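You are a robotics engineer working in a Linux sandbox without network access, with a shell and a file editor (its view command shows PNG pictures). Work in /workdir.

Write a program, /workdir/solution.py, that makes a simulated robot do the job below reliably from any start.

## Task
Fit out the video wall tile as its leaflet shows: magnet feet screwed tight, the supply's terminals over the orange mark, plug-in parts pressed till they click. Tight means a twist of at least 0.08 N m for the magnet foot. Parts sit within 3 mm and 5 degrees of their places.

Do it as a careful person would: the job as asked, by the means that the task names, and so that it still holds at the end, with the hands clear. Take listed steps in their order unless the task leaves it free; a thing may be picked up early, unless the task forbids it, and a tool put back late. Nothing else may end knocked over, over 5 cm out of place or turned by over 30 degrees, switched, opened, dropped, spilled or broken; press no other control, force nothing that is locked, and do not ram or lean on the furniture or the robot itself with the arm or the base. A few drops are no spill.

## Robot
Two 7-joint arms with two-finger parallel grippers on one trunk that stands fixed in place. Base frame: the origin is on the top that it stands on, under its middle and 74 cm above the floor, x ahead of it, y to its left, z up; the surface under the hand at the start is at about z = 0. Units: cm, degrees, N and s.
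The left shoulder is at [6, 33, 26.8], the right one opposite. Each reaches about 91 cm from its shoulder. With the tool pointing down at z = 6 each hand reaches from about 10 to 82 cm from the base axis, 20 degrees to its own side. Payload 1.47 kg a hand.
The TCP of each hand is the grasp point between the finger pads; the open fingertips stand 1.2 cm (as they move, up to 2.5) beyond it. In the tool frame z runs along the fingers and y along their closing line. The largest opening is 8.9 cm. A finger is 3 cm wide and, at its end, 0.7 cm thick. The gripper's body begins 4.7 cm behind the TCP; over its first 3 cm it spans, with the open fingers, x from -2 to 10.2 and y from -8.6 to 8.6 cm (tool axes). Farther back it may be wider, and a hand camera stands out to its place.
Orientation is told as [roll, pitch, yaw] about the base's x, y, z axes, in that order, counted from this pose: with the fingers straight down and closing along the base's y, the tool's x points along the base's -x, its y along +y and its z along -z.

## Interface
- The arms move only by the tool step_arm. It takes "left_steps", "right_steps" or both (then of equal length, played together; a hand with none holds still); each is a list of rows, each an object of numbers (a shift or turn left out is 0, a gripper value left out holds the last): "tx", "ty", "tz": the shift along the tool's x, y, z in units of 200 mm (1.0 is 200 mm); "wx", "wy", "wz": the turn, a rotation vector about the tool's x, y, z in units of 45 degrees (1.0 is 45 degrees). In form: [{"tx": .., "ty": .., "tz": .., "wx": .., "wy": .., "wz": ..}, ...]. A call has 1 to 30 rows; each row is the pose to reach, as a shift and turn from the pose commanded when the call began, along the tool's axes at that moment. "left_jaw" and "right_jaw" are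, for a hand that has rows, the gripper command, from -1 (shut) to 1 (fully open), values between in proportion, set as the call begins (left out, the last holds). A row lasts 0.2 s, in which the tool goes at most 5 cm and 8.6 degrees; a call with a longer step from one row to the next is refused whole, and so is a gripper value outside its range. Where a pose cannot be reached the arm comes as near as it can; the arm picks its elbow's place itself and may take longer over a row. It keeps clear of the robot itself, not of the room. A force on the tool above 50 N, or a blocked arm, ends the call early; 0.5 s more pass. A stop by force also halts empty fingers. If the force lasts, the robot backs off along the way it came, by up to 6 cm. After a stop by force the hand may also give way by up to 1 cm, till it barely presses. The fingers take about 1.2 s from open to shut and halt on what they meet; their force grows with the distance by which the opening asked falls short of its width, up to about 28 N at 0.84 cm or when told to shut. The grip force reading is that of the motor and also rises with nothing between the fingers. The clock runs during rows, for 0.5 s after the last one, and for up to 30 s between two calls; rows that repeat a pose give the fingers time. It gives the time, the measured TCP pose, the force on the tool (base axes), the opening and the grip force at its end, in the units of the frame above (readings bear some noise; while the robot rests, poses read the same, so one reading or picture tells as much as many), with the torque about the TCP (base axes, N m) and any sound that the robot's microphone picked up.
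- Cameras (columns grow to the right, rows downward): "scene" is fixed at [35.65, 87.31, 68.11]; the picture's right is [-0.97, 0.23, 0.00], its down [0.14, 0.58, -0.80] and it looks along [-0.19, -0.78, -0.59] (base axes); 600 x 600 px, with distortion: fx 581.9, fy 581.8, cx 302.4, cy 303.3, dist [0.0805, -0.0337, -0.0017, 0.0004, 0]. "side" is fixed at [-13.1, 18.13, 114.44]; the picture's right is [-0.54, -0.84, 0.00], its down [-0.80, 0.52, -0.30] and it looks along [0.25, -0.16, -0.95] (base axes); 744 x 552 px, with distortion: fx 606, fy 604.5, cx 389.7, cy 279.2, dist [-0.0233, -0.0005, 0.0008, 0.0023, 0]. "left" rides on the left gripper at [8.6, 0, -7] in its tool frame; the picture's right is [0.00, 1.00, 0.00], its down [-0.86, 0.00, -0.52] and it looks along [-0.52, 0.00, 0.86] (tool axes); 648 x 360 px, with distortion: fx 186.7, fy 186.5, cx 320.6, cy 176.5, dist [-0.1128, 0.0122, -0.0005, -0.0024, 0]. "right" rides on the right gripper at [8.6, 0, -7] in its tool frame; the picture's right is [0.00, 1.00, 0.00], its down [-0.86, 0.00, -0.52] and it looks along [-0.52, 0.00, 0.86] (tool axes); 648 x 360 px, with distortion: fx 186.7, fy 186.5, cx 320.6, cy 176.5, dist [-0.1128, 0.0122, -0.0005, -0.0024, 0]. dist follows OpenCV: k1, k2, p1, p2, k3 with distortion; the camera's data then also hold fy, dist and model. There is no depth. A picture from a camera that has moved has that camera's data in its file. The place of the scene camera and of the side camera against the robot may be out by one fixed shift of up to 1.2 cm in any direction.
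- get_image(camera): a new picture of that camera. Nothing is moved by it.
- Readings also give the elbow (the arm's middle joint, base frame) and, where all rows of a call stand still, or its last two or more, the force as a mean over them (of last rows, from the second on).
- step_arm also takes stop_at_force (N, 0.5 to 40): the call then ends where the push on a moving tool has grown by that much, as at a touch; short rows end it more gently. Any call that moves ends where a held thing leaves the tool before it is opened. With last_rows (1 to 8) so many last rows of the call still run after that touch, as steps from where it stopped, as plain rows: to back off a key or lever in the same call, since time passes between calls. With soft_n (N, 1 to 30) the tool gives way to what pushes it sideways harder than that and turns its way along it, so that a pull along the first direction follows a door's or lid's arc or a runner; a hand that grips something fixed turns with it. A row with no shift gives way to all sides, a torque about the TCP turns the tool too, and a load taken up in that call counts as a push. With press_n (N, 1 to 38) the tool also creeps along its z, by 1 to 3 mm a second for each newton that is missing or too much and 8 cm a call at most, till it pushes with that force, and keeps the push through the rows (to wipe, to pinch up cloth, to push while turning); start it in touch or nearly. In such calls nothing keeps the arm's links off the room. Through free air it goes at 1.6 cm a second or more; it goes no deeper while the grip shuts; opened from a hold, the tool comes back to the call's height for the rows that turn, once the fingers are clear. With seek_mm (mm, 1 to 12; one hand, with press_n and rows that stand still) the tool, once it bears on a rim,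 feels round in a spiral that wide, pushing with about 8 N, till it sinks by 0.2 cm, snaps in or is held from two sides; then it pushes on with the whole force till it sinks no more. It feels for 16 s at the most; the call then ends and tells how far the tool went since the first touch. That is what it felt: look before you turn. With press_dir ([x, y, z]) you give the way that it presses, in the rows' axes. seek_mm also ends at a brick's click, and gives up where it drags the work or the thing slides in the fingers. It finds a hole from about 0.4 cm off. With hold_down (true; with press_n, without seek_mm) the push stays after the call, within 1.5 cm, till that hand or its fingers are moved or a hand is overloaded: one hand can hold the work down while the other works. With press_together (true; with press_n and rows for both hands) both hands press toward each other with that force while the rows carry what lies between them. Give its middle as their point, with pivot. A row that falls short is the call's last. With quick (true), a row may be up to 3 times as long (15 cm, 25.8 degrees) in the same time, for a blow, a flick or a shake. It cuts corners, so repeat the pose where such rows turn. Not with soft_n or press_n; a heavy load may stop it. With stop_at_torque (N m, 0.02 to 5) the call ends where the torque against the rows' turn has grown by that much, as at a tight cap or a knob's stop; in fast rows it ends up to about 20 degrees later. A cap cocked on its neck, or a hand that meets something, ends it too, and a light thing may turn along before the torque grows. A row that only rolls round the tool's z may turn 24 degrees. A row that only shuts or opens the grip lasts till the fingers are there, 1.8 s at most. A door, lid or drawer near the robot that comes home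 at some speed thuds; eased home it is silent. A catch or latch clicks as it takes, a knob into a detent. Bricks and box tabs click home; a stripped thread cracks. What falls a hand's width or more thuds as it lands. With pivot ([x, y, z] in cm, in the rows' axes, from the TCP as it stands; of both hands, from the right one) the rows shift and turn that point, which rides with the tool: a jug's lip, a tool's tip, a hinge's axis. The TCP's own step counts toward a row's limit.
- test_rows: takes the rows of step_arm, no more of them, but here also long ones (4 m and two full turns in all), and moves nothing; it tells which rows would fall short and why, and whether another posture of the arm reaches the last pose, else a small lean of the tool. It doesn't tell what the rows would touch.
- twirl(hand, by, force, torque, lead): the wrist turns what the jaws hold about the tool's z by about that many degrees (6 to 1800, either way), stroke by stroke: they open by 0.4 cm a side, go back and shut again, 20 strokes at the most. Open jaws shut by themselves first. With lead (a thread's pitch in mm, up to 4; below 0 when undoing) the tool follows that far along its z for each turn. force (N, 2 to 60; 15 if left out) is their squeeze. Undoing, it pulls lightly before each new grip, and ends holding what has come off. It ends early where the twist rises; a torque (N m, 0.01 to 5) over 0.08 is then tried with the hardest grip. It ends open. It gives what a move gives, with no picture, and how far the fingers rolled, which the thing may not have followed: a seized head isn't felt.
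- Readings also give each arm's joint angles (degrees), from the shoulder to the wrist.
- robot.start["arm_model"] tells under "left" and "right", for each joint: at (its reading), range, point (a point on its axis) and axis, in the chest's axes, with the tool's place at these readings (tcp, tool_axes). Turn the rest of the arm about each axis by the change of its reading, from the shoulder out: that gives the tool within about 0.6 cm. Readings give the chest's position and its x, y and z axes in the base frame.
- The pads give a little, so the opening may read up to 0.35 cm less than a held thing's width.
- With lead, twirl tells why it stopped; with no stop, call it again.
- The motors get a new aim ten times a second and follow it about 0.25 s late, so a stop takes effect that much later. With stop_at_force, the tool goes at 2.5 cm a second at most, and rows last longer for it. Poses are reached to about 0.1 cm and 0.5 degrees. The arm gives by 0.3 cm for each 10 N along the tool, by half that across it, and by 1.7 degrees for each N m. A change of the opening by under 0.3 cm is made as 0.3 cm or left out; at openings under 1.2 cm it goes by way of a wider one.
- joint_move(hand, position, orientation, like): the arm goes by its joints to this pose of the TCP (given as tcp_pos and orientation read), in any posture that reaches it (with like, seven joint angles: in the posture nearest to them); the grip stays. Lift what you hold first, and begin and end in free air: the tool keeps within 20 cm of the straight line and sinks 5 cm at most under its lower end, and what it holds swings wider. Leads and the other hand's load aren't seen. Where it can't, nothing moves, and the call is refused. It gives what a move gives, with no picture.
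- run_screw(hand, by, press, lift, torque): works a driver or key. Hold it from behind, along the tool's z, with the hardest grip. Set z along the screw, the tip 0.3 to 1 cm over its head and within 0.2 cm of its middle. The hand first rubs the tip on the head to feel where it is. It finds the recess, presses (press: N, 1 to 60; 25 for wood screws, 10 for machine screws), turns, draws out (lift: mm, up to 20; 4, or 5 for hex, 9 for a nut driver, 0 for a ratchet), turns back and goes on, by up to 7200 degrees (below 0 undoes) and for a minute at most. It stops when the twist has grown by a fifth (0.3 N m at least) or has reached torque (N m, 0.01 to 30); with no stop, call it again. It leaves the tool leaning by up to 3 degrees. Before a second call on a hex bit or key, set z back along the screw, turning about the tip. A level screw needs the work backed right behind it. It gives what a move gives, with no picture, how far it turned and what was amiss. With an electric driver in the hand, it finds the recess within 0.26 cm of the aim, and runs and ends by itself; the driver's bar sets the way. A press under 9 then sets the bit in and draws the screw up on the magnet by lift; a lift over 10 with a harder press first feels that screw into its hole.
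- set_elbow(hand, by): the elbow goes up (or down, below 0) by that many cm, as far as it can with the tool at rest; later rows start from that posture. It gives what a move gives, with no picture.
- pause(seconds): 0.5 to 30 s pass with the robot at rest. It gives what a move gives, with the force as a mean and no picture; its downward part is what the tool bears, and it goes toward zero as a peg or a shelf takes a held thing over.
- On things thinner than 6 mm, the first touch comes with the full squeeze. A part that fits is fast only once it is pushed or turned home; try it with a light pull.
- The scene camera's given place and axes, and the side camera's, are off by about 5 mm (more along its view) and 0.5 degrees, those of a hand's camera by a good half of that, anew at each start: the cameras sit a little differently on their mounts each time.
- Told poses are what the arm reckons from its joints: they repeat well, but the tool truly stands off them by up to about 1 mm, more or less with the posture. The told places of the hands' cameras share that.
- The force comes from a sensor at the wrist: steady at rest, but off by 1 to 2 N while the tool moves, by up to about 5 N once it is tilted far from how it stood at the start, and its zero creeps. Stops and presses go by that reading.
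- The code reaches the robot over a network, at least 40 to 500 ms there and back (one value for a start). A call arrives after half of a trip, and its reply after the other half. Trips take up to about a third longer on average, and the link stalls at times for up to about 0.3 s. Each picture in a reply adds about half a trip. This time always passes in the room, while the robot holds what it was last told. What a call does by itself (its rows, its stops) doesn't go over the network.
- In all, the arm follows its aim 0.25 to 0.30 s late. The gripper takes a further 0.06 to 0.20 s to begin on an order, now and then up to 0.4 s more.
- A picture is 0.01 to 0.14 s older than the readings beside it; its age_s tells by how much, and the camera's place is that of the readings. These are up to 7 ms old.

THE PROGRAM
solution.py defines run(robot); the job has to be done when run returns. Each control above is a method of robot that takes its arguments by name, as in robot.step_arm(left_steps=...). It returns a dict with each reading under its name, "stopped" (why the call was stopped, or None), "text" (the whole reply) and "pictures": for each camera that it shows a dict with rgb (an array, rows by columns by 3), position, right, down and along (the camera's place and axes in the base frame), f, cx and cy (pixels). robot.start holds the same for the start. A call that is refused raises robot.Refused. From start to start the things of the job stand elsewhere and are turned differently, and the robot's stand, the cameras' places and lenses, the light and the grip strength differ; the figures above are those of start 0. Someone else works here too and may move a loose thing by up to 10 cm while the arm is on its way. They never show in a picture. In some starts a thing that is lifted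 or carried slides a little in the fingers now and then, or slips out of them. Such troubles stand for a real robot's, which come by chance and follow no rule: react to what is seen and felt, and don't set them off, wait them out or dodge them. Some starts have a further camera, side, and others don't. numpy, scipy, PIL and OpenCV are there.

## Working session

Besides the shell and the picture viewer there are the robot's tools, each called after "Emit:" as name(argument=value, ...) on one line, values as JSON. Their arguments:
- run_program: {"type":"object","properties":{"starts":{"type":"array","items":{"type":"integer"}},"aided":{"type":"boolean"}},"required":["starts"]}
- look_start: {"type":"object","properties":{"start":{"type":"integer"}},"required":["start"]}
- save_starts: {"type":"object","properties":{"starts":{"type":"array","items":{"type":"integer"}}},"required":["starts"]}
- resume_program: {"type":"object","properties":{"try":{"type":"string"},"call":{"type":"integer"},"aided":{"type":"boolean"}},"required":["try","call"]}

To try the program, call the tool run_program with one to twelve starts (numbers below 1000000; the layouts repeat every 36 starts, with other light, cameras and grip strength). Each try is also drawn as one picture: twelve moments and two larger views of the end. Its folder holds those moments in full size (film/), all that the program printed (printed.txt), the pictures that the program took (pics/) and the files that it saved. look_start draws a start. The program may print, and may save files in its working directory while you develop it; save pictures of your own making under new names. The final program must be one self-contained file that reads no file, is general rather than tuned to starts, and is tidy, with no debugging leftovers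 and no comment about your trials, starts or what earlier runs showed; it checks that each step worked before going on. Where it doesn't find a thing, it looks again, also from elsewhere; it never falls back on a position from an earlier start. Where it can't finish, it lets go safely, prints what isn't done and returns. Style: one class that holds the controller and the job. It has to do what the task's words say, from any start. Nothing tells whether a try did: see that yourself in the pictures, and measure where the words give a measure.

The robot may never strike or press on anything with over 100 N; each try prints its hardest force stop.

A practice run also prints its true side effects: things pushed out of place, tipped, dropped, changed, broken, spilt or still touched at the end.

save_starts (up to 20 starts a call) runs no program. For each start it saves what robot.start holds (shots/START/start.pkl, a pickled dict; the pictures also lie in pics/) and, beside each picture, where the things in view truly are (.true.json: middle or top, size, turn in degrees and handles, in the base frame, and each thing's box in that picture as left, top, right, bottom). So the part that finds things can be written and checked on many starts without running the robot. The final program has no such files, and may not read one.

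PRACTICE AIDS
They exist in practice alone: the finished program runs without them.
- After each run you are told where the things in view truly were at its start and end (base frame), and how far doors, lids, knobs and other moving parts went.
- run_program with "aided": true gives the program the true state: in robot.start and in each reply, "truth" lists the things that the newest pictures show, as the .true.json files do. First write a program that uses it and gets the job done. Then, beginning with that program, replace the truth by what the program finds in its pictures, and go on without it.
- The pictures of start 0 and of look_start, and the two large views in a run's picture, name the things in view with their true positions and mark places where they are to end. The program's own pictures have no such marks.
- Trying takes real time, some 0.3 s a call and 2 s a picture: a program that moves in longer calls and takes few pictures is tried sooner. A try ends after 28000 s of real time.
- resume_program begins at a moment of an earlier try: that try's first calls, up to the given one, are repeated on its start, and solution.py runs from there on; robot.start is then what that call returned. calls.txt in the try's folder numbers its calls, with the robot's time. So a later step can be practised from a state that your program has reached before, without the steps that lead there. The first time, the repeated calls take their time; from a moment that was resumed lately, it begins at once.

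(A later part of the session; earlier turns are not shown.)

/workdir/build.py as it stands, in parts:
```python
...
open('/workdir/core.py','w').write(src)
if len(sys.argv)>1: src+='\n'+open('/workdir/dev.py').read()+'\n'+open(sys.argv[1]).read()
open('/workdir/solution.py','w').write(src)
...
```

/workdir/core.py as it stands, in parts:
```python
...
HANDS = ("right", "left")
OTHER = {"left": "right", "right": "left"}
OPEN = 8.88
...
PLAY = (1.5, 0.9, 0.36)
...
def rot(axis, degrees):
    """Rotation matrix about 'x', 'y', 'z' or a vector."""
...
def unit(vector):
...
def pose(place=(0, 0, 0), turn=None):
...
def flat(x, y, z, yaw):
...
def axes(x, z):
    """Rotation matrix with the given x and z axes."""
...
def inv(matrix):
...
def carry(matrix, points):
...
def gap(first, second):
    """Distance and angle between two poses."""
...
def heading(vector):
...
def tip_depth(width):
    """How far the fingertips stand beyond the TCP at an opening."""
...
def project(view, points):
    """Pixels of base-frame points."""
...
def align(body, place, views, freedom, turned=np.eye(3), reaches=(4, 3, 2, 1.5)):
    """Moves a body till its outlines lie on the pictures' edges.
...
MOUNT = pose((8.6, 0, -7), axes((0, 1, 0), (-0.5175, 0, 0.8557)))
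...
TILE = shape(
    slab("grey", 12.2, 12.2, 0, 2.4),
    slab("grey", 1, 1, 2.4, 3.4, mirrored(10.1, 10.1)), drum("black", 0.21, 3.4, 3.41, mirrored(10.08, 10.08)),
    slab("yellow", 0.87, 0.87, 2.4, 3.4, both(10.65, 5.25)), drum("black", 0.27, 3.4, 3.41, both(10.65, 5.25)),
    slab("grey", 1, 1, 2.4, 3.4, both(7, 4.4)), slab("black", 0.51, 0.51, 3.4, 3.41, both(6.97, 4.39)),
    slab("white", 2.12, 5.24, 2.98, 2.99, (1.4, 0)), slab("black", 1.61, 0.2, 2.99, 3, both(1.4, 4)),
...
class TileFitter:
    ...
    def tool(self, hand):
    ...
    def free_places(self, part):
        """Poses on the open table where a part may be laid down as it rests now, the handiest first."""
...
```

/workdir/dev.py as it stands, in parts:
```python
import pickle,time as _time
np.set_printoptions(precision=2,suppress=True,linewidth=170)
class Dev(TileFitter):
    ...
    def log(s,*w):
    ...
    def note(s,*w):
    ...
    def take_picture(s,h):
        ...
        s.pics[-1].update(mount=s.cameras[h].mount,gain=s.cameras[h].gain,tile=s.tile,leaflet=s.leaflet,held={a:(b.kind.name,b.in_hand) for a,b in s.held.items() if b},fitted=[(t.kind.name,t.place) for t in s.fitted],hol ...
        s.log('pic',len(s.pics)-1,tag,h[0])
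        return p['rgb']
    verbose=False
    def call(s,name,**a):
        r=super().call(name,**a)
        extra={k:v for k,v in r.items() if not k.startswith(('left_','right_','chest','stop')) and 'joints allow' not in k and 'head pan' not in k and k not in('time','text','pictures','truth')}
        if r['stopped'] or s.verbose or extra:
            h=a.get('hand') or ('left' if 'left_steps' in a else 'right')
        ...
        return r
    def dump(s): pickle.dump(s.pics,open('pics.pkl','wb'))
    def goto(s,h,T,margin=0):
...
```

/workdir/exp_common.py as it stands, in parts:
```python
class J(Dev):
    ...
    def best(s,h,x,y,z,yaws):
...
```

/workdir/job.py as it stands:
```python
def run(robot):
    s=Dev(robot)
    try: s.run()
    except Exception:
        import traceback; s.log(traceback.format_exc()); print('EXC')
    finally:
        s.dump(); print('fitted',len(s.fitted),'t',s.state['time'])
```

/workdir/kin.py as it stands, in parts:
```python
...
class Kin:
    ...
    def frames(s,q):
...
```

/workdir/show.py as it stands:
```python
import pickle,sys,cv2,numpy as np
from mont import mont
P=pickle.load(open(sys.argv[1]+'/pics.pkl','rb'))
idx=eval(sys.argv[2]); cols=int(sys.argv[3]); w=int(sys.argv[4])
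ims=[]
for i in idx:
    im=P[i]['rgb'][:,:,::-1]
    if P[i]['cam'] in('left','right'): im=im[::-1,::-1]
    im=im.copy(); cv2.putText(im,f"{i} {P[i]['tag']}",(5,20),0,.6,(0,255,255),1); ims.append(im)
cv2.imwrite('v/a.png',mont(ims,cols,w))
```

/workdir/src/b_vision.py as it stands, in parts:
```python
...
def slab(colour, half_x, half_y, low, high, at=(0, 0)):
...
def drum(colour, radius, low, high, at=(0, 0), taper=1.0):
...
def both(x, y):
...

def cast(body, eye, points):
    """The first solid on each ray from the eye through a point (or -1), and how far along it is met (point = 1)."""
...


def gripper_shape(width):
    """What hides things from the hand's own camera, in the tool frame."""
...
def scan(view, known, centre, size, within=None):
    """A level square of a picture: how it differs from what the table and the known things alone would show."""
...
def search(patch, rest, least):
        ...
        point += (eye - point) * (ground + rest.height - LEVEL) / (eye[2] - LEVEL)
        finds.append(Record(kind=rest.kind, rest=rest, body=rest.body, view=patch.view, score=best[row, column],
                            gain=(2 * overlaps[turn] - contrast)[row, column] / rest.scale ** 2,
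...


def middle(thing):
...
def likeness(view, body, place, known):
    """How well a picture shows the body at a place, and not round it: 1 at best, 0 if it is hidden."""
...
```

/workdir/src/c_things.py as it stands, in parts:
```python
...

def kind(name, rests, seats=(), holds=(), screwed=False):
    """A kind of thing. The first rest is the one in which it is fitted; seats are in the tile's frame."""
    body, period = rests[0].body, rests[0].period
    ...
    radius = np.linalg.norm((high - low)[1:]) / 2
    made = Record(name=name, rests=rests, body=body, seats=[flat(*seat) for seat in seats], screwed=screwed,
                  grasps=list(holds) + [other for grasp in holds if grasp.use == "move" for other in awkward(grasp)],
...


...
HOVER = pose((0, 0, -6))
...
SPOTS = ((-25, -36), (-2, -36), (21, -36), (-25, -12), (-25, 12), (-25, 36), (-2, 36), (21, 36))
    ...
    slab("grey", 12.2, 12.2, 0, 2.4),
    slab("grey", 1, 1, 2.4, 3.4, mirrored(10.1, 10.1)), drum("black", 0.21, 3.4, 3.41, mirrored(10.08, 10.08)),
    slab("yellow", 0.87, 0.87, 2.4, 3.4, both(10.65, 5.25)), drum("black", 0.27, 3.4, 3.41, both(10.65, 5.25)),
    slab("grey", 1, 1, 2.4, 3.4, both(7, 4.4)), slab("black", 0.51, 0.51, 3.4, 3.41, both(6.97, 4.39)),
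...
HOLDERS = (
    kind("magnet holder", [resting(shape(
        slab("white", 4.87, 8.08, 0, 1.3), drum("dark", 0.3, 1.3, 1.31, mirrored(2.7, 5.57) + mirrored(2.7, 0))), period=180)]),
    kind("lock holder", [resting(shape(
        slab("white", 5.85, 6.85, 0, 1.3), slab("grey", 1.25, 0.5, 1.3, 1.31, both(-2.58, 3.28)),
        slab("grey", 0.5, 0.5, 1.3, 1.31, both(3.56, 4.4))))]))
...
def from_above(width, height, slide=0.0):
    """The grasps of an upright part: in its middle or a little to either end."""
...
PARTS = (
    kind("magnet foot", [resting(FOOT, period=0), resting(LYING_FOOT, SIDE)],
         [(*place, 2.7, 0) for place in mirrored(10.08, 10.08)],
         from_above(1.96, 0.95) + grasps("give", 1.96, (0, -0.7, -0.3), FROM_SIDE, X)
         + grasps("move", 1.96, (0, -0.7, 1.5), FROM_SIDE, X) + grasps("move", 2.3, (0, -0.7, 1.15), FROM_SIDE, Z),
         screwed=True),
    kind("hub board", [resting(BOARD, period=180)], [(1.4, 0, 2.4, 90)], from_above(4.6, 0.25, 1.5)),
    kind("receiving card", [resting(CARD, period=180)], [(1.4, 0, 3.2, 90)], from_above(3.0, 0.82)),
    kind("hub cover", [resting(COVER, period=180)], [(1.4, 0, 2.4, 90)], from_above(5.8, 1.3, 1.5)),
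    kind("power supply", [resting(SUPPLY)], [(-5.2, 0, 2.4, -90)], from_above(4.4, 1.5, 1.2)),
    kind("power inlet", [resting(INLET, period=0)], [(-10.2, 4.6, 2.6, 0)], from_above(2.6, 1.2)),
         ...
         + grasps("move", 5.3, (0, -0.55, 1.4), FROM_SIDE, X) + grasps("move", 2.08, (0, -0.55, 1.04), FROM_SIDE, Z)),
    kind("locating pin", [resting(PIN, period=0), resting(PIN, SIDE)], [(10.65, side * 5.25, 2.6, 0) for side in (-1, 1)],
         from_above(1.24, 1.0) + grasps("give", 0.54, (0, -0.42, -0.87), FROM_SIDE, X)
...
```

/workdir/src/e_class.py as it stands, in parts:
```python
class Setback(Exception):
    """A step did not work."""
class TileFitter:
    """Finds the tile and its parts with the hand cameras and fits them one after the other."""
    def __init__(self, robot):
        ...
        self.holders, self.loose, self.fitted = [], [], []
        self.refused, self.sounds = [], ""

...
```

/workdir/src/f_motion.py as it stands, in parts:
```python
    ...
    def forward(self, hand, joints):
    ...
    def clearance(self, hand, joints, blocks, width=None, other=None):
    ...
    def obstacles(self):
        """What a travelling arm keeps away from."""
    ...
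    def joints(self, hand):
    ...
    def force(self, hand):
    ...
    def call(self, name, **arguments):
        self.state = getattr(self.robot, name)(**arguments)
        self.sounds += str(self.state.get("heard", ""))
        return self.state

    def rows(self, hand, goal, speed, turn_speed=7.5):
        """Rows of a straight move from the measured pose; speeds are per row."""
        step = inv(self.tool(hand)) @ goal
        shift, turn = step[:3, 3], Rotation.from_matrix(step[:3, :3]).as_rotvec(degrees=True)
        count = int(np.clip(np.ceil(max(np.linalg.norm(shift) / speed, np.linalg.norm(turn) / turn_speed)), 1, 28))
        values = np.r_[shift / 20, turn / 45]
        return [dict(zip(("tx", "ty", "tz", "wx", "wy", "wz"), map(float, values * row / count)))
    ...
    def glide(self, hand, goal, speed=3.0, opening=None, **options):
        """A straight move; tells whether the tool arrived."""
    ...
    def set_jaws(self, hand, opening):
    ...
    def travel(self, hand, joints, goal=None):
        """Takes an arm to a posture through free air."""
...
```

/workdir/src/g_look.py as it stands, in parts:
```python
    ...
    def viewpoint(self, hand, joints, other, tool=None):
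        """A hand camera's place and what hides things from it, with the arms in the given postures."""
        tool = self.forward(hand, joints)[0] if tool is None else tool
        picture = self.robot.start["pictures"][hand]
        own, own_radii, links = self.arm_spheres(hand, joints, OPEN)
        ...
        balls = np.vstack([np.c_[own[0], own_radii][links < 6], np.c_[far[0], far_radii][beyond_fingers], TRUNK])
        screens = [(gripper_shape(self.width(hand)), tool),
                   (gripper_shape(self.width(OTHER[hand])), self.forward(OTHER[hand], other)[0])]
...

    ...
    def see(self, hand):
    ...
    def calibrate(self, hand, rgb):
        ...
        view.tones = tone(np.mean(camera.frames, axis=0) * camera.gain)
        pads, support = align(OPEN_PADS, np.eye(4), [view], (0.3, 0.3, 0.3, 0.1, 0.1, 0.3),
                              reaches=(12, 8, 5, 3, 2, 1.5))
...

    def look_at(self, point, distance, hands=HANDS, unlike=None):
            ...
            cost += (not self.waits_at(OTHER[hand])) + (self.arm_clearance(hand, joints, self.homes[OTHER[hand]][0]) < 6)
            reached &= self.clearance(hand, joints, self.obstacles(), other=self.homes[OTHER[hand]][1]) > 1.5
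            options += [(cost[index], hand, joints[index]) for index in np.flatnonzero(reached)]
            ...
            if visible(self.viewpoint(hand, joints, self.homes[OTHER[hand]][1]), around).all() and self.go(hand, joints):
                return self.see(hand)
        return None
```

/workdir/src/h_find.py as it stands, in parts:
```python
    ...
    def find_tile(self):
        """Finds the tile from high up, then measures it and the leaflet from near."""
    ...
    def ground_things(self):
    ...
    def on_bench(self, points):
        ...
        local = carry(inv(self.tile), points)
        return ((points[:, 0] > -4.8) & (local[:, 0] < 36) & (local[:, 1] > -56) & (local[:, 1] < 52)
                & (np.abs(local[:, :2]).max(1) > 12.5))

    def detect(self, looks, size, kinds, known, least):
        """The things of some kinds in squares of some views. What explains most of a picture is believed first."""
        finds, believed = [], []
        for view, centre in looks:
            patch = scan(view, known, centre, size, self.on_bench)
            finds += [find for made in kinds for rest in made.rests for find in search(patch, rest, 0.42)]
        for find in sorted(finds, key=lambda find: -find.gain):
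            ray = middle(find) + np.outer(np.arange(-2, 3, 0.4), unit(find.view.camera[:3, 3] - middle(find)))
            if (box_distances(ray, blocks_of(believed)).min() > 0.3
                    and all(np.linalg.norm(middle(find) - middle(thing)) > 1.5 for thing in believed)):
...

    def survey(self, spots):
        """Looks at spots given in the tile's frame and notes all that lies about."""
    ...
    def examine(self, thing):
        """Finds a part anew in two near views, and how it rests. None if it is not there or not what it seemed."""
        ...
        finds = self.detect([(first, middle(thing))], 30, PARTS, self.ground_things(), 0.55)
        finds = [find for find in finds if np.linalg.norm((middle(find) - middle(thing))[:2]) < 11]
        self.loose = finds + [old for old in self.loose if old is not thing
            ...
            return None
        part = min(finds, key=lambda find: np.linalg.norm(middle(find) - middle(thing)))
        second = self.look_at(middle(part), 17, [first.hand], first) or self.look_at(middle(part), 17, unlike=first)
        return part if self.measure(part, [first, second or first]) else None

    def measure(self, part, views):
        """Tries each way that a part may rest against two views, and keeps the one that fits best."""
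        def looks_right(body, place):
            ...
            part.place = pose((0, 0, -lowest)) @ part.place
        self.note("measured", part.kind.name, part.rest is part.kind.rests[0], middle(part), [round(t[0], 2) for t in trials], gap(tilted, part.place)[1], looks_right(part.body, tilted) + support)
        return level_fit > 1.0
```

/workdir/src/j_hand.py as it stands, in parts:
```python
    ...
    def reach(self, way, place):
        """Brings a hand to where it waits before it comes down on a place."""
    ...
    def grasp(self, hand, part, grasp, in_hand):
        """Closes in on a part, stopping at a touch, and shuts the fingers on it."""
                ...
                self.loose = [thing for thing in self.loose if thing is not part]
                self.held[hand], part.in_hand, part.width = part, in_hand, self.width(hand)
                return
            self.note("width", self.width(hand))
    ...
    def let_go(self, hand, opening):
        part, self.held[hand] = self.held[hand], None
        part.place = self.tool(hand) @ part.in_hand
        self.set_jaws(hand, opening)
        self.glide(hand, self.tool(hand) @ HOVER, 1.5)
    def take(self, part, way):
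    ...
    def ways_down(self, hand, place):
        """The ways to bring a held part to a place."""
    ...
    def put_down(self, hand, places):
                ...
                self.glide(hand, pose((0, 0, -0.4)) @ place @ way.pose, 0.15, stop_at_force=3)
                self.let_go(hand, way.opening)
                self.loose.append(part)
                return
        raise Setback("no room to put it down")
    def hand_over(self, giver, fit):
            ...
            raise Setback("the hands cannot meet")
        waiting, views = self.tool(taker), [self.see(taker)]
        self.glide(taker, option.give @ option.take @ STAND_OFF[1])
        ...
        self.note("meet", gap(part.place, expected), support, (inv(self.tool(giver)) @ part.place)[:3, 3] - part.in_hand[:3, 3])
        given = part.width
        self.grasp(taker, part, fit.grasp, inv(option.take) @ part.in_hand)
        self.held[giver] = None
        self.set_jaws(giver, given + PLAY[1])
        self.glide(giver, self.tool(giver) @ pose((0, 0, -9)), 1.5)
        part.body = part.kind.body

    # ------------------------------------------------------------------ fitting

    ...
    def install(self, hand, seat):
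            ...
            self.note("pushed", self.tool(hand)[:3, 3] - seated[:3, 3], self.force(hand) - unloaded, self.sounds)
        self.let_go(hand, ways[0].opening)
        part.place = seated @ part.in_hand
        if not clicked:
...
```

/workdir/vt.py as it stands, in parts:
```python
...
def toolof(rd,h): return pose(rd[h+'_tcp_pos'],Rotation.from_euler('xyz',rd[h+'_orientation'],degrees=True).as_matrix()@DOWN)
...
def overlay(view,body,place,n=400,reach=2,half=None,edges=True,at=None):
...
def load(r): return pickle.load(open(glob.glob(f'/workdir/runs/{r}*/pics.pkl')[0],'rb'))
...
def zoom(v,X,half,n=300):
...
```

Emit:
resume_program(try="014_start0", call=270, aided=true)

```text
start 0: the program ran to its end; ended at 1074 s after 20 calls; force stops 1, the hardest at 50 N; side effects: none; picture: runs/015_start0/film.png
truly, at the start (base frame, cm): power supply middle [3.6, -16.5, 1.5], turned 55.0 degrees; hub cover middle [27.8, -31.1, 1.5], turned -95.0 degrees; magnet foot middle [54.5, 21.3, 1.2], turned -119.0 degrees; magnet foot middle [8.3, 16.2, 1.2], turned -174.0 degrees; magnet foot middle [29.8, 23.0, 1.2], turned -123.0 degrees; magnet foot middle [13.2, 16.2, 1.2], turned -156.0 degrees; locating pin middle [17.2, 34.8, 0.7], turned 54.0 degrees; locating pin middle [10.6, 24.3, 0.7], turned -157.0 degrees; side lock middle [46.0, 33.7, 0.8], turned -79.0 degrees; side lock middle [13.2, 1.1, 0.8], turned -3.0 degrees; power inlet middle [39.2, -37.2, 1.4], turned -96.0 degrees; power outlet middle [40.0, -26.7, 1.4], turned 93.0 degrees; carrying handle middle [34.1, 34.1, 0.7], turned -15.0 degrees; hub board middle [60.3, -36.9, 0.9], turned -52.0 degrees; receiving card middle [38.5, -48.6, 0.8], turned 37.0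 degrees; tile leaflet middle [57.1, -3.9, 13.3], turned -90.0 degrees
truly, at the end (base frame, cm): power supply middle [3.6, -16.5, 1.5], turned 55.0 degrees; hub cover middle [27.8, -31.1, 1.5], turned -95.0 degrees; magnet foot middle [41.7, -14.2, 3.9], turned -93.0 degrees; magnet foot middle [41.7, 6.0, 3.9], turned -45.0 degrees; magnet foot middle [21.5, -14.2, 3.9], turned -89.0 degrees; magnet foot middle [21.5, 6.0, 3.9], turned -164.0 degrees; locating pin middle [17.2, 34.8, 0.7], turned 54.0 degrees; locating pin middle [10.6, 24.3, 0.7], turned -157.0 degrees; side lock middle [46.0, 33.7, 0.8], turned -79.0 degrees; side lock middle [13.2, 1.1, 0.8], turned -3.0 degrees; power inlet middle [39.2, -37.2, 1.4], turned -96.0 degrees; power outlet middle [40.0, -26.7, 1.4], turned 93.0 degrees; carrying handle middle [34.1, 34.1, 0.7], turned -15.0 degrees; hub board middle [33.0, -4.1, 3.4], turned -90.0 degrees; receiving card middle [33.0, -4.0, 4.3], turned -90.0 degrees; video wall tile middle [31.6, -4.1, 2.2], turned -90.0 degrees
['arm_model', 'chest axes', 'chest position', 'pictures', 'stopped', 'stopped in row 15 (right hand)', 'text', 'time', 'truth']
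[('hub board', [33.0, -4.1, 3.4], [2.5, 4.2], 0), ('receiving card', [33.0, -4.0, 4.3], [3.3, 5.3], 4)]
```

```bash
cd /workdir && cut -c1-250 runs/015_start0/log.txt; python3 show.py runs/015_start0 "[0,1]" 2 640
```

```text
[1055]   > step_arm r press_n=20 soft_n=2 tcp [32.81 -4.03  7.55] F [-1.3 -1.8 19.3] mean [-2.15, -3.12, 18.22] M [0.09 0.01 0.  ] w 0.0 |  
[1058]   > step_arm r press_n=38 soft_n=2 tcp [32.82 -4.16  7.48] F [ 0.2 -3.7 37.4] mean [-1.51, -4.65, 36.36] M [ 0.1  -0.03  0.05] w 0.0 |  
[1058] [32.82 -4.16  7.48] [ 0.6 -3.1 37.3] [ 0.1  -0.03  0.05] 2.33
[1059] [32.83 -4.17  7.47] [-2.6 -2.3 41.7] [ 0.08  0.03 -0.01] 2.34
[1060] [32.82 -4.17  7.47] [-1.3 -3.5 43.5] [0.03 0.03 0.04] 2.35
[1061] [32.82 -4.17  7.47] [-1.6 -2.5 44.7] [0.06 0.03 0.02] 2.47
[1062] [32.81 -4.17  7.47] [-2.  -0.9 46. ] [0.01 0.05 0.  ] 2.57
[1062] [32.81 -4.18  7.47] [-0.2 -1.4 45.4] [0.01 0.   0.05] 2.6
[1063] [32.8  -4.18  7.47] [-0.6 -0.6 46.9] [0.02 0.   0.03] 2.72
[1064] [32.8  -4.19  7.46] [-0.6 -0.8 46.8] [0.04 0.03 0.04] 2.72
[1065] [32.8  -4.19  7.46] [-0.8 -0.7 46.8] [ 0.03 -0.02  0.05] 2.72
[1066] [32.8  -4.19  7.46] [-0.8 -0.7 46.6] [ 0.05 -0.01  0.06] 2.72
[1067] [32.8  -4.19  7.46] [-0.7 -0.6 46.7] [0.03 0.   0.06] 2.72
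[1067] [32.79 -4.19  7.46] [-0.2  1.5 45.7] [ 0.03 -0.01  0.04] 2.85
[1068]   > step_arm r tcp [32.78 -4.17  7.52] F [ 0.1 -0.4 -0.8] mean None M [ 0.07 -0.01  0.01] w 0.0 | stopped in row 1 (right hand): passed its limit at 50 N (the readings are from after the stop) 
```

View /workdir/v/a.png

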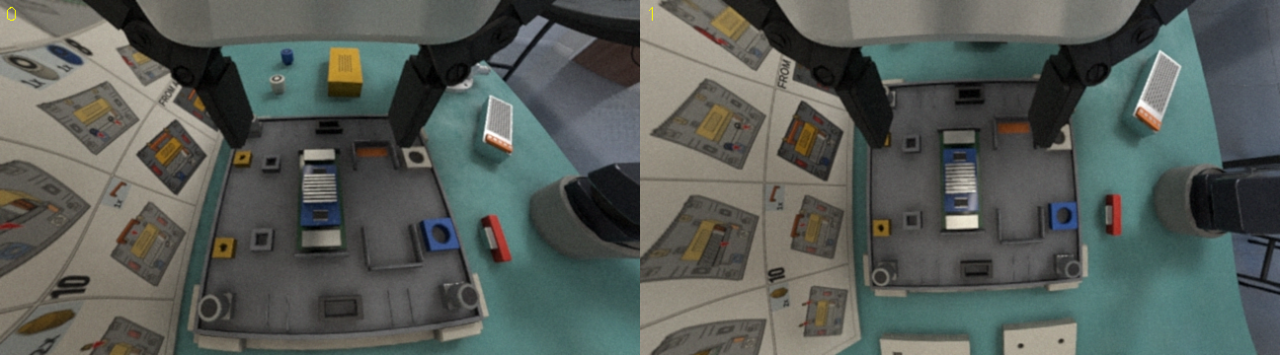

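```bash
cd /workdir && cat > t13.py <<'EOF'
from vt import *
k,V=views('014',0)
ims=[]
for i,seat in((86,(10.65,-5.25)),(93,(10.65,5.25)),(19,(10.08,-10.08)),(38,(1.4,0)),(54,(-10.2,-4.6)),(77,(0,-10.15))):
    v=V[i]; n,ih=v.p['held'][v.hand]; b=K[n].body
    own=overlay(v,b,v.tool@ih,300,half=max(22,b.radius*14))
    v.screens+=[(t.body,t.place) for t in v.fitted]+[(b,v.tool@ih)]
    T,sup=align(TILE,k.tile,[v],(0.15, 0.15, 0.05, 0.2, 0.2, 0.5)); print(i,v.hand,vec(T),sup,carry(T,(*seat,3.4)))
    ims+=[label(own,i),overlay(v,TILE,T,300,half=35,at=project(v,carry(T,(*seat,3.4))))]
save(ims,4); print(vec(k.tile))
for h in HANDS: print(h,vec(inv(MOUNT)@k.cameras[h].mount))
for i in (0,1,9,13,16,20,21,43,47,55): print(i,V[i].hand,V[i].width if hasattr(V[i],'width') else V[i].rd[V[i].hand+'_width'],vec(inv(MOUNT)@V[i].p['mount']))
EOF
export OMP_NUM_THREADS=1 OPENBLAS_NUM_THREADS=1; python3 t13.py
```

```text
86 left [31.66 -3.85 -0.05  0.01  0.09  0.22] 0.6335895953590003 [42.34 -9.06  3.33]
93 right [31.42 -4.05 -0.05  0.05  0.02 -0.07] 0.615535610384055 [42.07  1.19  3.35]
19 left [31.76 -4.   -0.07  0.4  -0.14 -0.69] 0.7792422585744396 [ 41.71 -14.23   3.28]
38 right [31.43 -4.03 -0.05  0.4  -0.26  0.05] 0.6133673526610546 [32.82 -4.05  3.36]
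54 left [31.54 -4.23  0.05  0.16  0.09 -0.46] 0.9114874016289674 [21.31 -8.76  3.45]
77 left [31.66 -3.97 -0.03  0.17 -0.06 -0.6 ] 0.8295272509523212 [ 31.54 -14.13   3.34]
[31.39 -3.98  0.    0.    0.   -0.02]
right [-0.13  0.04  0.19 -0.01 -0.08  0.2 ]
left [-0.07  0.23  0.3  -0.03 -0.27  0.68]
0 right 8.88 [0. 0. 0. 0. 0. 0.]
1 right 8.88 [-0.12  0.04  0.21 -0.   -0.09  0.24]
9 right 8.88 [-0.13  0.04  0.19 -0.01 -0.08  0.2 ]
13 right 3.47 [-0.13  0.04  0.19 -0.01 -0.08  0.2 ]
16 left 3.47 [-0.07  0.23  0.3  -0.03 -0.27  0.68]
20 left 3.47 [-0.07  0.23  0.3  -0.03 -0.27  0.68]
21 left 3.47 [-0.07  0.23  0.3  -0.03 -0.27  0.68]
43 left 0.0 [-0.07  0.23  0.3  -0.03 -0.27  0.68]
47 left 0.0 [-0.07  0.23  0.3  -0.03 -0.27  0.68]
55 left 0.0 [-0.07  0.23  0.3  -0.03 -0.27  0.68]
```

View /workdir/v/a.png

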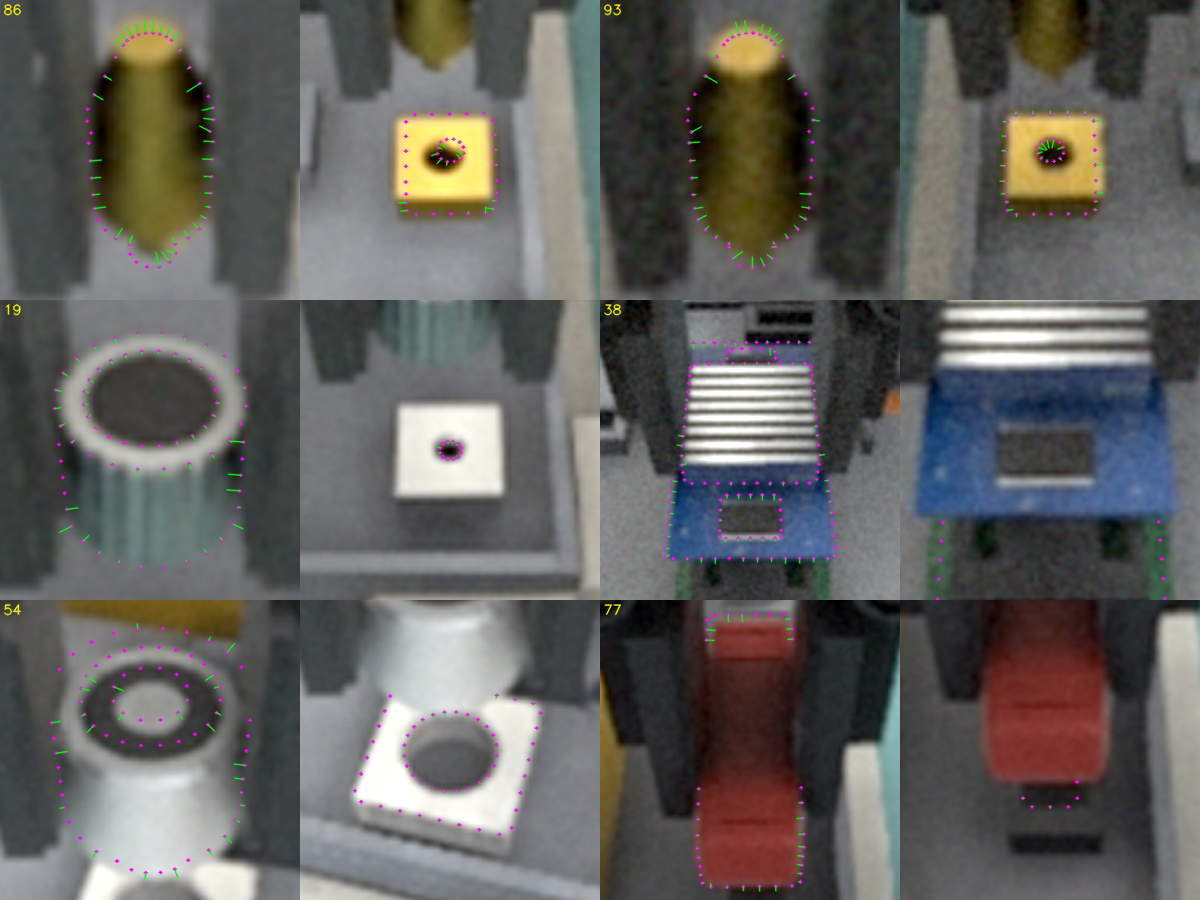

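```bash
cd /workdir && cat > t13.py <<'EOF'
from vt import *
k,V=views('014',0)
def cur(i,X,h): return label(zoom(V[i],X,h,300),i)
def held(i,h):
    v=V[i]; hand=list(v.p['held'])[0]; n,ih=v.p['held'][hand]
    return cur(i,carry(toolof(v.rd,hand)@ih,K[n].body.middle),h)
ims=[held(i,3.4) for i in(58,59,75,76,97,98)]+[held(i,2) for i in(84,85)]
ims+=[cur(i,(39.25,-37.2,1.4),2.2) for i in(48,49)]+[held(50,2.2),cur(53,(40,-26.7,1.4),2.2)]
ims+=[cur(i,(38.5,-48.56,.8),4.2) for i in(35,36,37)]+[held(99,5.5)]
save(ims,4)
EOF
export OMP_NUM_THREADS=1 OPENBLAS_NUM_THREADS=1; python3 t13.py
```

```text
(no output)
```

View /workdir/v/a.png

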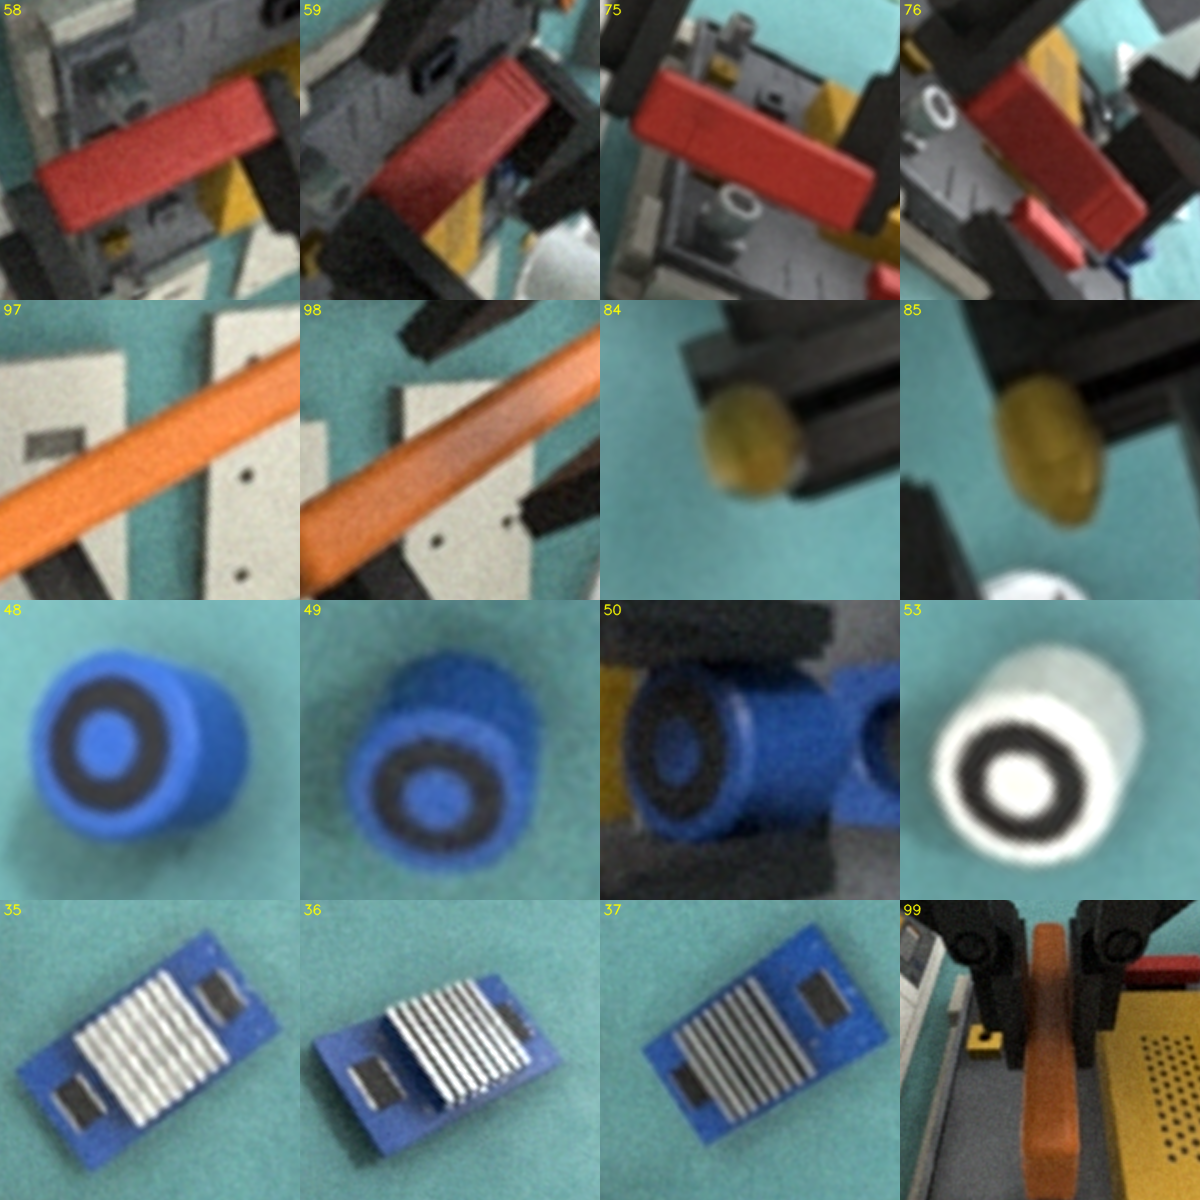

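```bash
cd /workdir && python3 - <<'EOF'
def sub(p,a,b,n=1):
    p='/workdir/'+p; s=open(p).read(); assert s.count(a)>=1,(p,a); open(p,'w').write(s.replace(a,b))
sub('src/f_motion.py','''        self.sounds += str(self.state.get("heard", ""))
        return self.state
''','''        self.sounds += str(self.state.get("heard", ""))
        for hand, part in self.held.items():
            if part and (self.width(hand) < 0.6 * part.width - 0.1
                         or f"({hand} hand): the held thing left" in (self.state["stopped"] or "")):
                self.held[hand] = None
                self.lose(part, self.tool(hand)[:3, 3])
                raise Setback("it slipped out of the fingers")
        return self.state
''')
sub('src/c_things.py','''def kind(name, rests, seats=(), holds=(), screwed=False):
    """A kind of thing. The first rest is the one in which it is fitted; seats are in the tile's frame."""''','''def kind(name, rests, seats=(), holds=(), rim=0.8, joint="plugged"):
    """A kind of thing. The first rest is the one in which it is fitted.

    Seats are in the tile's frame and lie rim below the top of their sockets.
    """''')
sub('src/c_things.py','screwed=screwed,','rim=rim, joint=joint,')
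sub('src/c_things.py','         screwed=True),','         0.7, "screwed"),')
sub('src/c_things.py','[(1.4, 0, 2.4, 90)], from_above(4.6, 0.25, 1.5))','[(1.4, 0, 2.47, 90)], from_above(4.6, 0.25, 1.5), 0.52)')
sub('src/c_things.py','[(1.4, 0, 3.2, 90)], from_above(3.0, 0.82))','[(1.4, 0, 3.27, 90)], from_above(3.0, 0.82), 0.5)')
sub('src/c_things.py','from_above(5.8, 1.3, 1.5))','from_above(5.8, 1.3, 1.5), 1.2, "laid")')
sub('src/c_things.py','from_above(4.4, 1.5, 1.2))','from_above(4.4, 1.2, 1.2), 1.0, "laid")')
sub('src/c_things.py','slab("yellow", 0.87, 0.87, 2.4, 3.4, both(10.65, 5.25)), drum("black", 0.27, 3.4, 3.41, both(10.65, 5.25))','slab("yellow", 0.92, 0.92, 2.4, 3.4, both(10.6, 5.2)), drum("black", 0.32, 3.4, 3.41, both(10.6, 5.2))')
sub('src/c_things.py','(10.65, side * 5.25, 2.6, 0)','(10.6, side * 5.2, 2.6, 0)')
sub('src/c_things.py','10.08, 10.08','10.1, 10.1')
sub('src/g_look.py','(0.3, 0.3, 0.3, 0.1, 0.1, 0.3),','(0.3, 0.3, 0.3, 0, 0, 0),')
sub('src/g_look.py','''self.obstacles(), other=self.homes[OTHER[hand]][1]) > 1.5''','''self.obstacles(), OPEN, self.homes[OTHER[hand]][1]) > 1.5''')
sub('src/g_look.py','''                return self.see(hand)
''','''                if self.width(hand) < OPEN - 0.05:
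                    self.set_jaws(hand, OPEN)
                return self.see(hand)
''')
sub('src/g_look.py','''        screens = [(gripper_shape(self.width(hand)), tool),''','''        screens = [(gripper_shape(width), tool),''')
sub('src/g_look.py','''        tool = self.forward(hand, joints)[0] if tool is None else tool
''','''        tool, width = (self.forward(hand, joints)[0], OPEN) if tool is None else (tool, self.width(hand))
''')
sub('src/b_vision.py','''def cast(body''','''def around(body, point, radius):
    """A body of whose outlines only those near a point count."""
    near = np.linalg.norm(body.points - point, axis=1) < radius
    return Record(**{**vars(body), **{name: getattr(body, name)[near] for name in ("points", "tangents", "owners", "faces")}})


def cast(body''')
sub('src/h_find.py','''        return ((points[:, 0] > -4.8) & (local[:, 0] < 36) & (local[:, 1] > -56) & (local[:, 1] < 52)
                & (np.abs(local[:, :2]).max(1) > 12.5))

    def detect(self, looks, size, kinds, known, least):''','''        return ((points[:, 0] > -4.8) & (local[:, 0] < 36) & (local[:, 1] > -56) & (local[:, 1] < 52)
                & (np.abs(local[:, :2]).max(1) > 12.5))

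    def near_tile(self, points):
        return np.abs(carry(inv(self.tile), points)[..., :2]).max(-1) < 16

    def lose(self, part, point):
        """Notes that a part is to be looked for under a point."""
        part.place, part.like, part.lost = flat(*point[:2], 2.4 * self.near_tile(point), 0) @ part.rest.pose, 2, True
        self.loose.append(part)

    def detect(self, looks, size, kinds, known, least, within=None):''')
sub('src/h_find.py','scan(view, known, centre, size, self.on_bench)','scan(view, known, centre, size, within or self.on_bench)')
sub('src/h_find.py','''        finds = [find for find in finds if np.linalg.norm((middle(find)''','''        if thing.lost and self.near_tile(middle(thing)):
            finds += self.detect([(first, middle(thing))], 30, [thing.kind], self.ground_things(), 0.45, self.near_tile)
        finds = [find for find in finds if np.linalg.norm((middle(find)''')
sub('src/h_find.py','''        part = min(finds, key=lambda find: np.linalg.norm(middle(find) - middle(thing)))
''','''        part = min(finds, key=lambda find: np.linalg.norm(middle(find) - middle(thing)) - 20 * find.like)
        part.lost = thing.lost
''')
sub('src/h_find.py','''[round(t[0], 2) for t in trials], gap(tilted, part.place)[1], looks_right(part.body, tilted) + support)''','''np.sort([t[0] for t in trials])[::-1][:2], gap(tilted, part.place)[1], looks_right(part.body, tilted) + support)''')
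sub('src/h_find.py','''        return part if self.measure(part, [first, second or first]) else None
''','''        if self.measure(part, [first, second or first]):
            return part
        self.loose = [old for old in self.loose if old is not part]
        return None
''')
sub('src/b_vision.py','score=best[row, column],','score=best[row, column], lost=False,')
s=open('/workdir/src/j_hand.py').read()
s=s[:s.index('    # ------------------------------------------------------------------ fitting')]
s=s.replace('''                self.held[hand], part.in_hand, part.width = part, in_hand, self.width(hand)
''','''                short = (inv(self.tool(hand)) @ goal)[:3, 3] * (1, 0, 1)
                self.held[hand], part.in_hand, part.width = part, pose(short) @ in_hand, self.width(hand)
''')
s=s.replace('''        given = part.width
        self.grasp(taker, part, fit.grasp, inv(option.take) @ part.in_hand)
        self.held[giver] = None
        self.set_jaws(giver, given + PLAY[1])
        self.glide(giver, self.tool(giver) @ pose((0, 0, -9)), 1.5)
        part.body = part.kind.body
''','''        taken = Record(**{**vars(part), "rest": part.kind.rests[0], "body": part.kind.body})
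        self.grasp(taker, taken, fit.grasp, inv(option.take) @ part.in_hand)
        self.held[giver] = None
        self.set_jaws(giver, part.width + PLAY[1])
        self.glide(giver, self.tool(giver) @ pose((0, 0, -9)), 1.5)
''').replace('waiting, views = self.tool(taker), [self.see(taker)]','views = [self.see(taker)]')
open('/workdir/src/j_hand.py','w').write(s.rstrip()+'\n')
EOF
cat > src/k_fit.py <<'EOF'

    # ------------------------------------------------------------------ fitting

    def nudge(self, hand, shift):
        """Shifts the pose that a hand is told to keep; under load the hand itself goes less far."""
        step = np.array(shift) @ self.tool(hand)[:3, :3] / 20
        return self.call("step_arm", **{hand + "_steps": [dict(zip(("tx", "ty", "tz"), map(float, step)))]})

    def touch(self, hand, goal, high, low):
        """Feels downward from one height over a tool pose to another; gives where from that pose the tool stopped."""
        under = goal[2, 3] + high - self.tool(hand)[2, 3]
        if under > 0:
            self.nudge(hand, (0, 0, under + 0.2))
        self.glide(hand, pose((0, 0, high + 0.15)) @ goal, 1)
        self.glide(hand, pose((0, 0, high)) @ goal, 1)
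        self.unloaded = self.force(hand)
        self.glide(hand, pose((0, 0, low)) @ goal, 0.1, stop_at_force=3)
        return self.tool(hand)[:3, 3] - goal[:3, 3]

    def push(self, hand, most):
        """Pushes down ever harder, giving way to the sides, till something clicks; then eases off."""
        for _ in range(int(most / 2.5)):
            felt = self.force(hand) - self.unloaded
            if "snap" in self.sounds or felt[2] > most - 1:
                break
            if self.nudge(hand, (*0.022 * felt[:2], -np.clip(0.03 * (most - felt[2]), 0.05, 0.2)))["stopped"]:
                break
        self.note("push", felt, self.sounds)
        self.nudge(hand, (self.force(hand) - self.unloaded) * (0.015, 0.015, 0.035))
        return "snap" in self.sounds

    def sight(self, hand, seat):
        """Measures the held part and its socket in one picture.

        Gives the tool's pose with the part on its seat, and the line of sight, along which the picture tells little.
        """
        part, view = self.held[hand], self.see(hand)
        held = view.tool @ part.in_hand
        ray = unit(carry(held, part.body.middle) - view.camera[:3, 3])
        across = axes(np.cross(view.tool[:3, 1], ray), ray)
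        place, support = align(part.body, held, [view], (0.15, 0.02, 0, 0, 1.5, 0), across, (6, 4, 3, 2, 1.5))
        self.note("in hand", (carry(place, part.body.middle) - carry(held, part.body.middle)) @ across,
                  Rotation.from_matrix(place[:3, :3] @ held[:3, :3].T).as_rotvec(degrees=True) @ across[:, 1], support,
                  likeness(view, part.body, place, self.ground_things()))
        part.in_hand = inv(view.tool) @ place
        view.screens += [(thing.body, thing.place) for thing in self.fitted] + [(part.body, place)]
        tile, support = align(TILE, self.tile, [view], (0.15, 0.15, 0.05, 0.1, 0.1, 0.3))
        first = tile
        tile, local = align(around(TILE, seat[:3, 3], part.body.radius + 1.8), tile, [view], (0.1, 0.1, 0, 0, 0, 0), reaches=(3, 2, 1.5))
        self.note("tile", (first @ seat)[:3, 3] - (self.tile @ seat)[:3, 3], heading(tile[:3, 0]), support, (tile @ seat)[:2, 3] - (first @ seat)[:2, 3], local)
        spot = pose((tile @ seat)[:3, 3], rot("z", heading((self.tile @ seat)[:3, 0])))
        return min(spot @ part.kind.turns @ inv(part.in_hand), key=lambda tool: gap(tool, view.tool)[1]), ray

    def enter(self, hand, seated, ray):
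        """Touches the socket's rim to learn how low the part hangs, then probes lightly till it sinks in."""
        made = self.held[hand].kind
        lower = self.touch(hand, seated @ pose((0, 0.45, 0)), made.rim + 0.8, made.rim - 0.6)[2] - made.rim
        self.note("rim", lower, self.force(hand) - self.unloaded)
        if abs(lower) > 0.55:
            raise Setback("it does not meet its socket")
        seated = pose(lower * ray / ray[2]) @ seated
        spots = np.array(list(itertools.product(np.arange(-20, 21) / 50, np.arange(-12, 13) / 50, [0])))
        chances = np.exp(-np.linalg.norm(spots / (0.12, 0.07, 1), axis=1))
        spots = spots @ seated[:3, :3].T * (1, 1, 0)
        for _ in range(16):
            aim = spots[chances.argmax()]
            reached = self.touch(hand, pose(aim) @ seated, made.rim + 0.2, -0.1) + aim
            self.note("probe", aim @ seated[:3, :2], reached @ seated[:3, :2], made.rim - reached[2], self.force(hand) - self.unloaded)
            if reached[2] < made.rim - (0.15 if made.joint == "screwed" else 0.27):
                return pose(reached * (1, 1, 0)) @ seated
            for tried, width in ((reached, 0.07), (aim, 0.03)):
                chances *= 1 - 0.97 * np.exp(-(np.linalg.norm((spots - tried)[:, :2], axis=1) / width) ** 4)
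        raise Setback("it does not go into its socket")

    def screw(self, hand):
        """Turns a foot till it is tight. The fingers end open."""
        self.held[hand], turned = None, 0
        for _ in range(5):
            reply = self.call("twirl", hand=hand, by=1500, force=15, torque=0.12, lead=0.7)
            turned += reply.get("fingers rolled", 0)
            if reply["stopped"]:
                break
        self.note("turned", turned, reply["stopped"], self.sounds)
        return "twist" in (reply["stopped"] or "")

    def press_home(self, hand, part):
        """Presses on a part's top with the shut fingertips."""
        top = 9 - cast(part.body, (0, 0, 9), np.array([(0, 0, 8)]))[1][0]
        self.set_jaws(hand, 0)
        home = pose(carry(part.place, (0, 0, top + tip_depth(0))), self.tool(hand)[:3, :3])
        height = self.touch(hand, home, part.kind.rim + 0.4, -0.4)[2]
        self.note("top", height)
        clicked = -0.3 < height < part.kind.rim - 0.1 and self.push(hand, 47)
        self.note("end", self.tool(hand)[:3, 3] - home[:3, 3])
        self.glide(hand, home @ HOVER, 1.5)
        return clicked

    def install(self, hand, seat):
        part, ways = self.held[hand], self.ways_down(hand, self.tile @ seat)
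        if not ways:
            raise Setback("it cannot be fitted as it is held")
        self.reach(ways[0], self.tile @ seat)
        self.glide(hand, pose((0, 0, 3.5)) @ self.tile @ seat @ ways[0].pose)
        self.sounds = ""
        seated = self.enter(hand, *self.sight(hand, seat))
        if part.kind.joint == "screwed":
            fast = self.screw(hand)
        else:
            fast = self.push(hand, 22 if part.kind.joint == "plugged" else 8)
        self.note("at", self.tool(hand)[:3, 3] - seated[:3, 3])
        self.let_go(hand, ways[0].opening)
        part.place, part.seat = self.tile @ seat, seat
        if not fast and part.kind.joint != "screwed":
            part.place = seated @ part.in_hand
            fast = self.press_home(hand, part) or part.kind.joint == "laid"
            part.place = self.tile @ seat
        view = self.see(hand)
        place, support = align(part.body, part.place, [view], (0.15, 0.15, 0, 0, 0, 1))
        self.note("seated", gap(place, part.place), support, likeness(view, part.body, place, self.ground_things()))
        if not fast:
            self.lose(part, middle(part))
            raise Setback("it is not fast in its seat")
        self.fitted.append(part)
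EOF
rm src/k_job.py; cat > src/l_job.py <<'EOF'

    # ------------------------------------------------------------------ the job

    def free_seats(self, made):
        return [seat for seat in made.seats if all(thing.seat is not seat for thing in self.fitted)]

    def advance(self, made):
        """Fits a part of a kind to one of its free seats, or lays it down where that will be easier."""
        found = sorted((thing for thing in self.loose if thing.kind is made), key=lambda thing: -thing.like)
        if not found:
            self.survey(SPOTS)
            raise Setback("none was known, so the table was searched again")
        part = self.examine(found[0])
        if part is None:
            raise Setback("it is not where it seemed to be")
        part.like = 0.5
        plan = self.plan(part, self.free_seats(made))
        self.take(part, plan.way)
        if plan.relay is not None:
            self.put_down(plan.way.hand, itertools.chain([plan.relay], self.free_places(part)))
            return
        if plan.fit.hand != plan.way.hand:
            self.hand_over(plan.way.hand, plan.fit)
        self.install(plan.fit.hand, plan.seat)
        self.log(made.name, "fitted")

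    def recover(self):
        """Draws the hands back from what they are near, and lays down what they hold."""
        for hand in HANDS:
            if self.clearance(hand, self.joints(hand), self.obstacles())[0] < 2:
                self.glide(hand, self.tool(hand) @ pose((0, 0, -5)), 0.5, stop_at_force=15)
        for hand in HANDS:
            if self.held[hand]:
                self.put_down(hand, self.free_places(self.held[hand]))

    def work(self):
        for made in PARTS:
            tidy = True
            for _ in range(8 + 6 * len(made.seats)):
                if not self.free_seats(made):
                    break
                try:
                    if not tidy:
                        self.recover()
                    tidy = True
                    self.advance(made)
                except Setback as setback:
                    self.log(f"{made.name}: {setback}")
                    tidy = False
            if self.free_seats(made):
                return

    def run(self):
        self.find_tile()
        self.survey(SPOTS)
        self.work()
        for hand in HANDS:
            self.travel(hand, self.homes[hand][0])


def run(robot):
    TileFitter(robot).run()
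EOF
python3 - <<'EOF'
def sub(p,a,b,n=1):
    p='/workdir/'+p; s=open(p).read(); assert s.count(a)>=1,(p,a); open(p,'w').write(s.replace(a,b))
sub('src/k_fit.py','''        self.let_go(hand, ways[0].opening)
''','''        self.let_go(hand, ways[0].opening)
''')
sub('src/j_hand.py','''        part, self.held[hand] = self.held[hand], None
        part.place = self.tool(hand) @ part.in_hand
        self.set_jaws''','''        self.held[hand] = None
        self.set_jaws''')
sub('src/j_hand.py','''                self.let_go(hand, way.opening)
                self.loose.append(part)
''','''                part.place, part.like = self.tool(hand) @ part.in_hand, 2
                self.loose.append(part)
                self.let_go(hand, way.opening)
''')
sub('src/e_class.py','self.refused, self.sounds = [], ""','self.sounds, self.unloaded = "", np.zeros(3)')
s=open('/workdir/dev.py').read()
s=s.replace('''        if r['stopped'] or s.verbose or extra:''','''        if r['stopped'] and 'as was asked' not in r['stopped'] and name!='twirl' or s.verbose or set(extra)-{'fingers rolled','strokes'} and extra.get('heard')!='snap':''')
s=s.replace('''        r=super().call(name,**a)
''','''        try: r=super().call(name,**a)
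        except Setback:
            s.log('  LOST in',name,[s.tool(h)[:3,3] for h in HANDS],s.state['stopped'],s.state.get('heard')); raise
''')
s=s.replace('''        s.log('pic',len(s.pics)-1,tag,h[0])
''','''        s.log('pic',len(s.pics)-1,tag,h[0])
        for a,b in s.held.items():
            T=[t for t in s.pics[-1]['truth'] or [] if b and t['name']==b.kind.name]
            if T:
                E=s.tool(a)@b.in_hand; c=carry(E,b.body.middle); t=min(T,key=lambda t:np.linalg.norm(t['centre']-c))
                s.note('TRUE',a,(t['centre']-c)@s.tool(a)[:3,:3],'tilt',t['tilt'],np.degrees(np.arccos(min(1,E[2,2]))))
''')
s=s.replace('''    def dump(s)''','''    states=[]
    def keep(s,tag):
        f=io.BytesIO(); P=pickle.Pickler(f); P.persistent_id=lambda o:IDS.get(id(o))
        for t in s.loose+s.fitted+s.holders+[b for b in s.held.values() if b]: t.view=None
        P.dump({k:getattr(s,k) for k in('tile','leaflet','holders','loose','fitted','held')}|{'cameras':{h:Record(**{**vars(c),'frames':[c.frames[0][:1,:1]]*8 if c.frames else [],'table':[]}) for h,c in s.cameras.items()}})
        s.states.append((s.state['time'],tag,f.getvalue()))
    def restore(s,run):
        L=pickle.load(open(f'/workdir/runs/{run}/states.pkl','rb')); t,tag,b=min(L,key=lambda e:abs(e[0]-s.state['time']))
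        U=pickle.Unpickler(io.BytesIO(b)); U.persistent_load=lambda i:REG[i-1]; vars(s).update(U.load()); s.log('restored',t,tag)
    def advance(s,made):
        s.keep('advance'); s.log('--',made.name); return super().advance(made)
    def install(s,h,seat):
        s.held[h].seat=seat; s.keep('install'); return super().install(h,seat)
    def dump(s):
        pickle.dump(s.states,open('states.pkl','wb')); s.dump_pics()
    def dump_pics(s)''')
s=s.replace('import pickle,time as _time','''import pickle,io,time as _time
REG=[o for k in PARTS+HOLDERS for o in [k,k.body,*k.rests,*[r.body for r in k.rests],*k.seats,*k.grasps]]
IDS={id(o):i+1 for i,o in enumerate(REG)}''')
open('/workdir/dev.py','w').write(s)
EOF
python3 build.py job.py; df -h /workdir | tail -1; du -sh runs/014_start0
```

```text
/dev/vda        252G  2.0G   80G   3% /
106M	runs/014_start0
```

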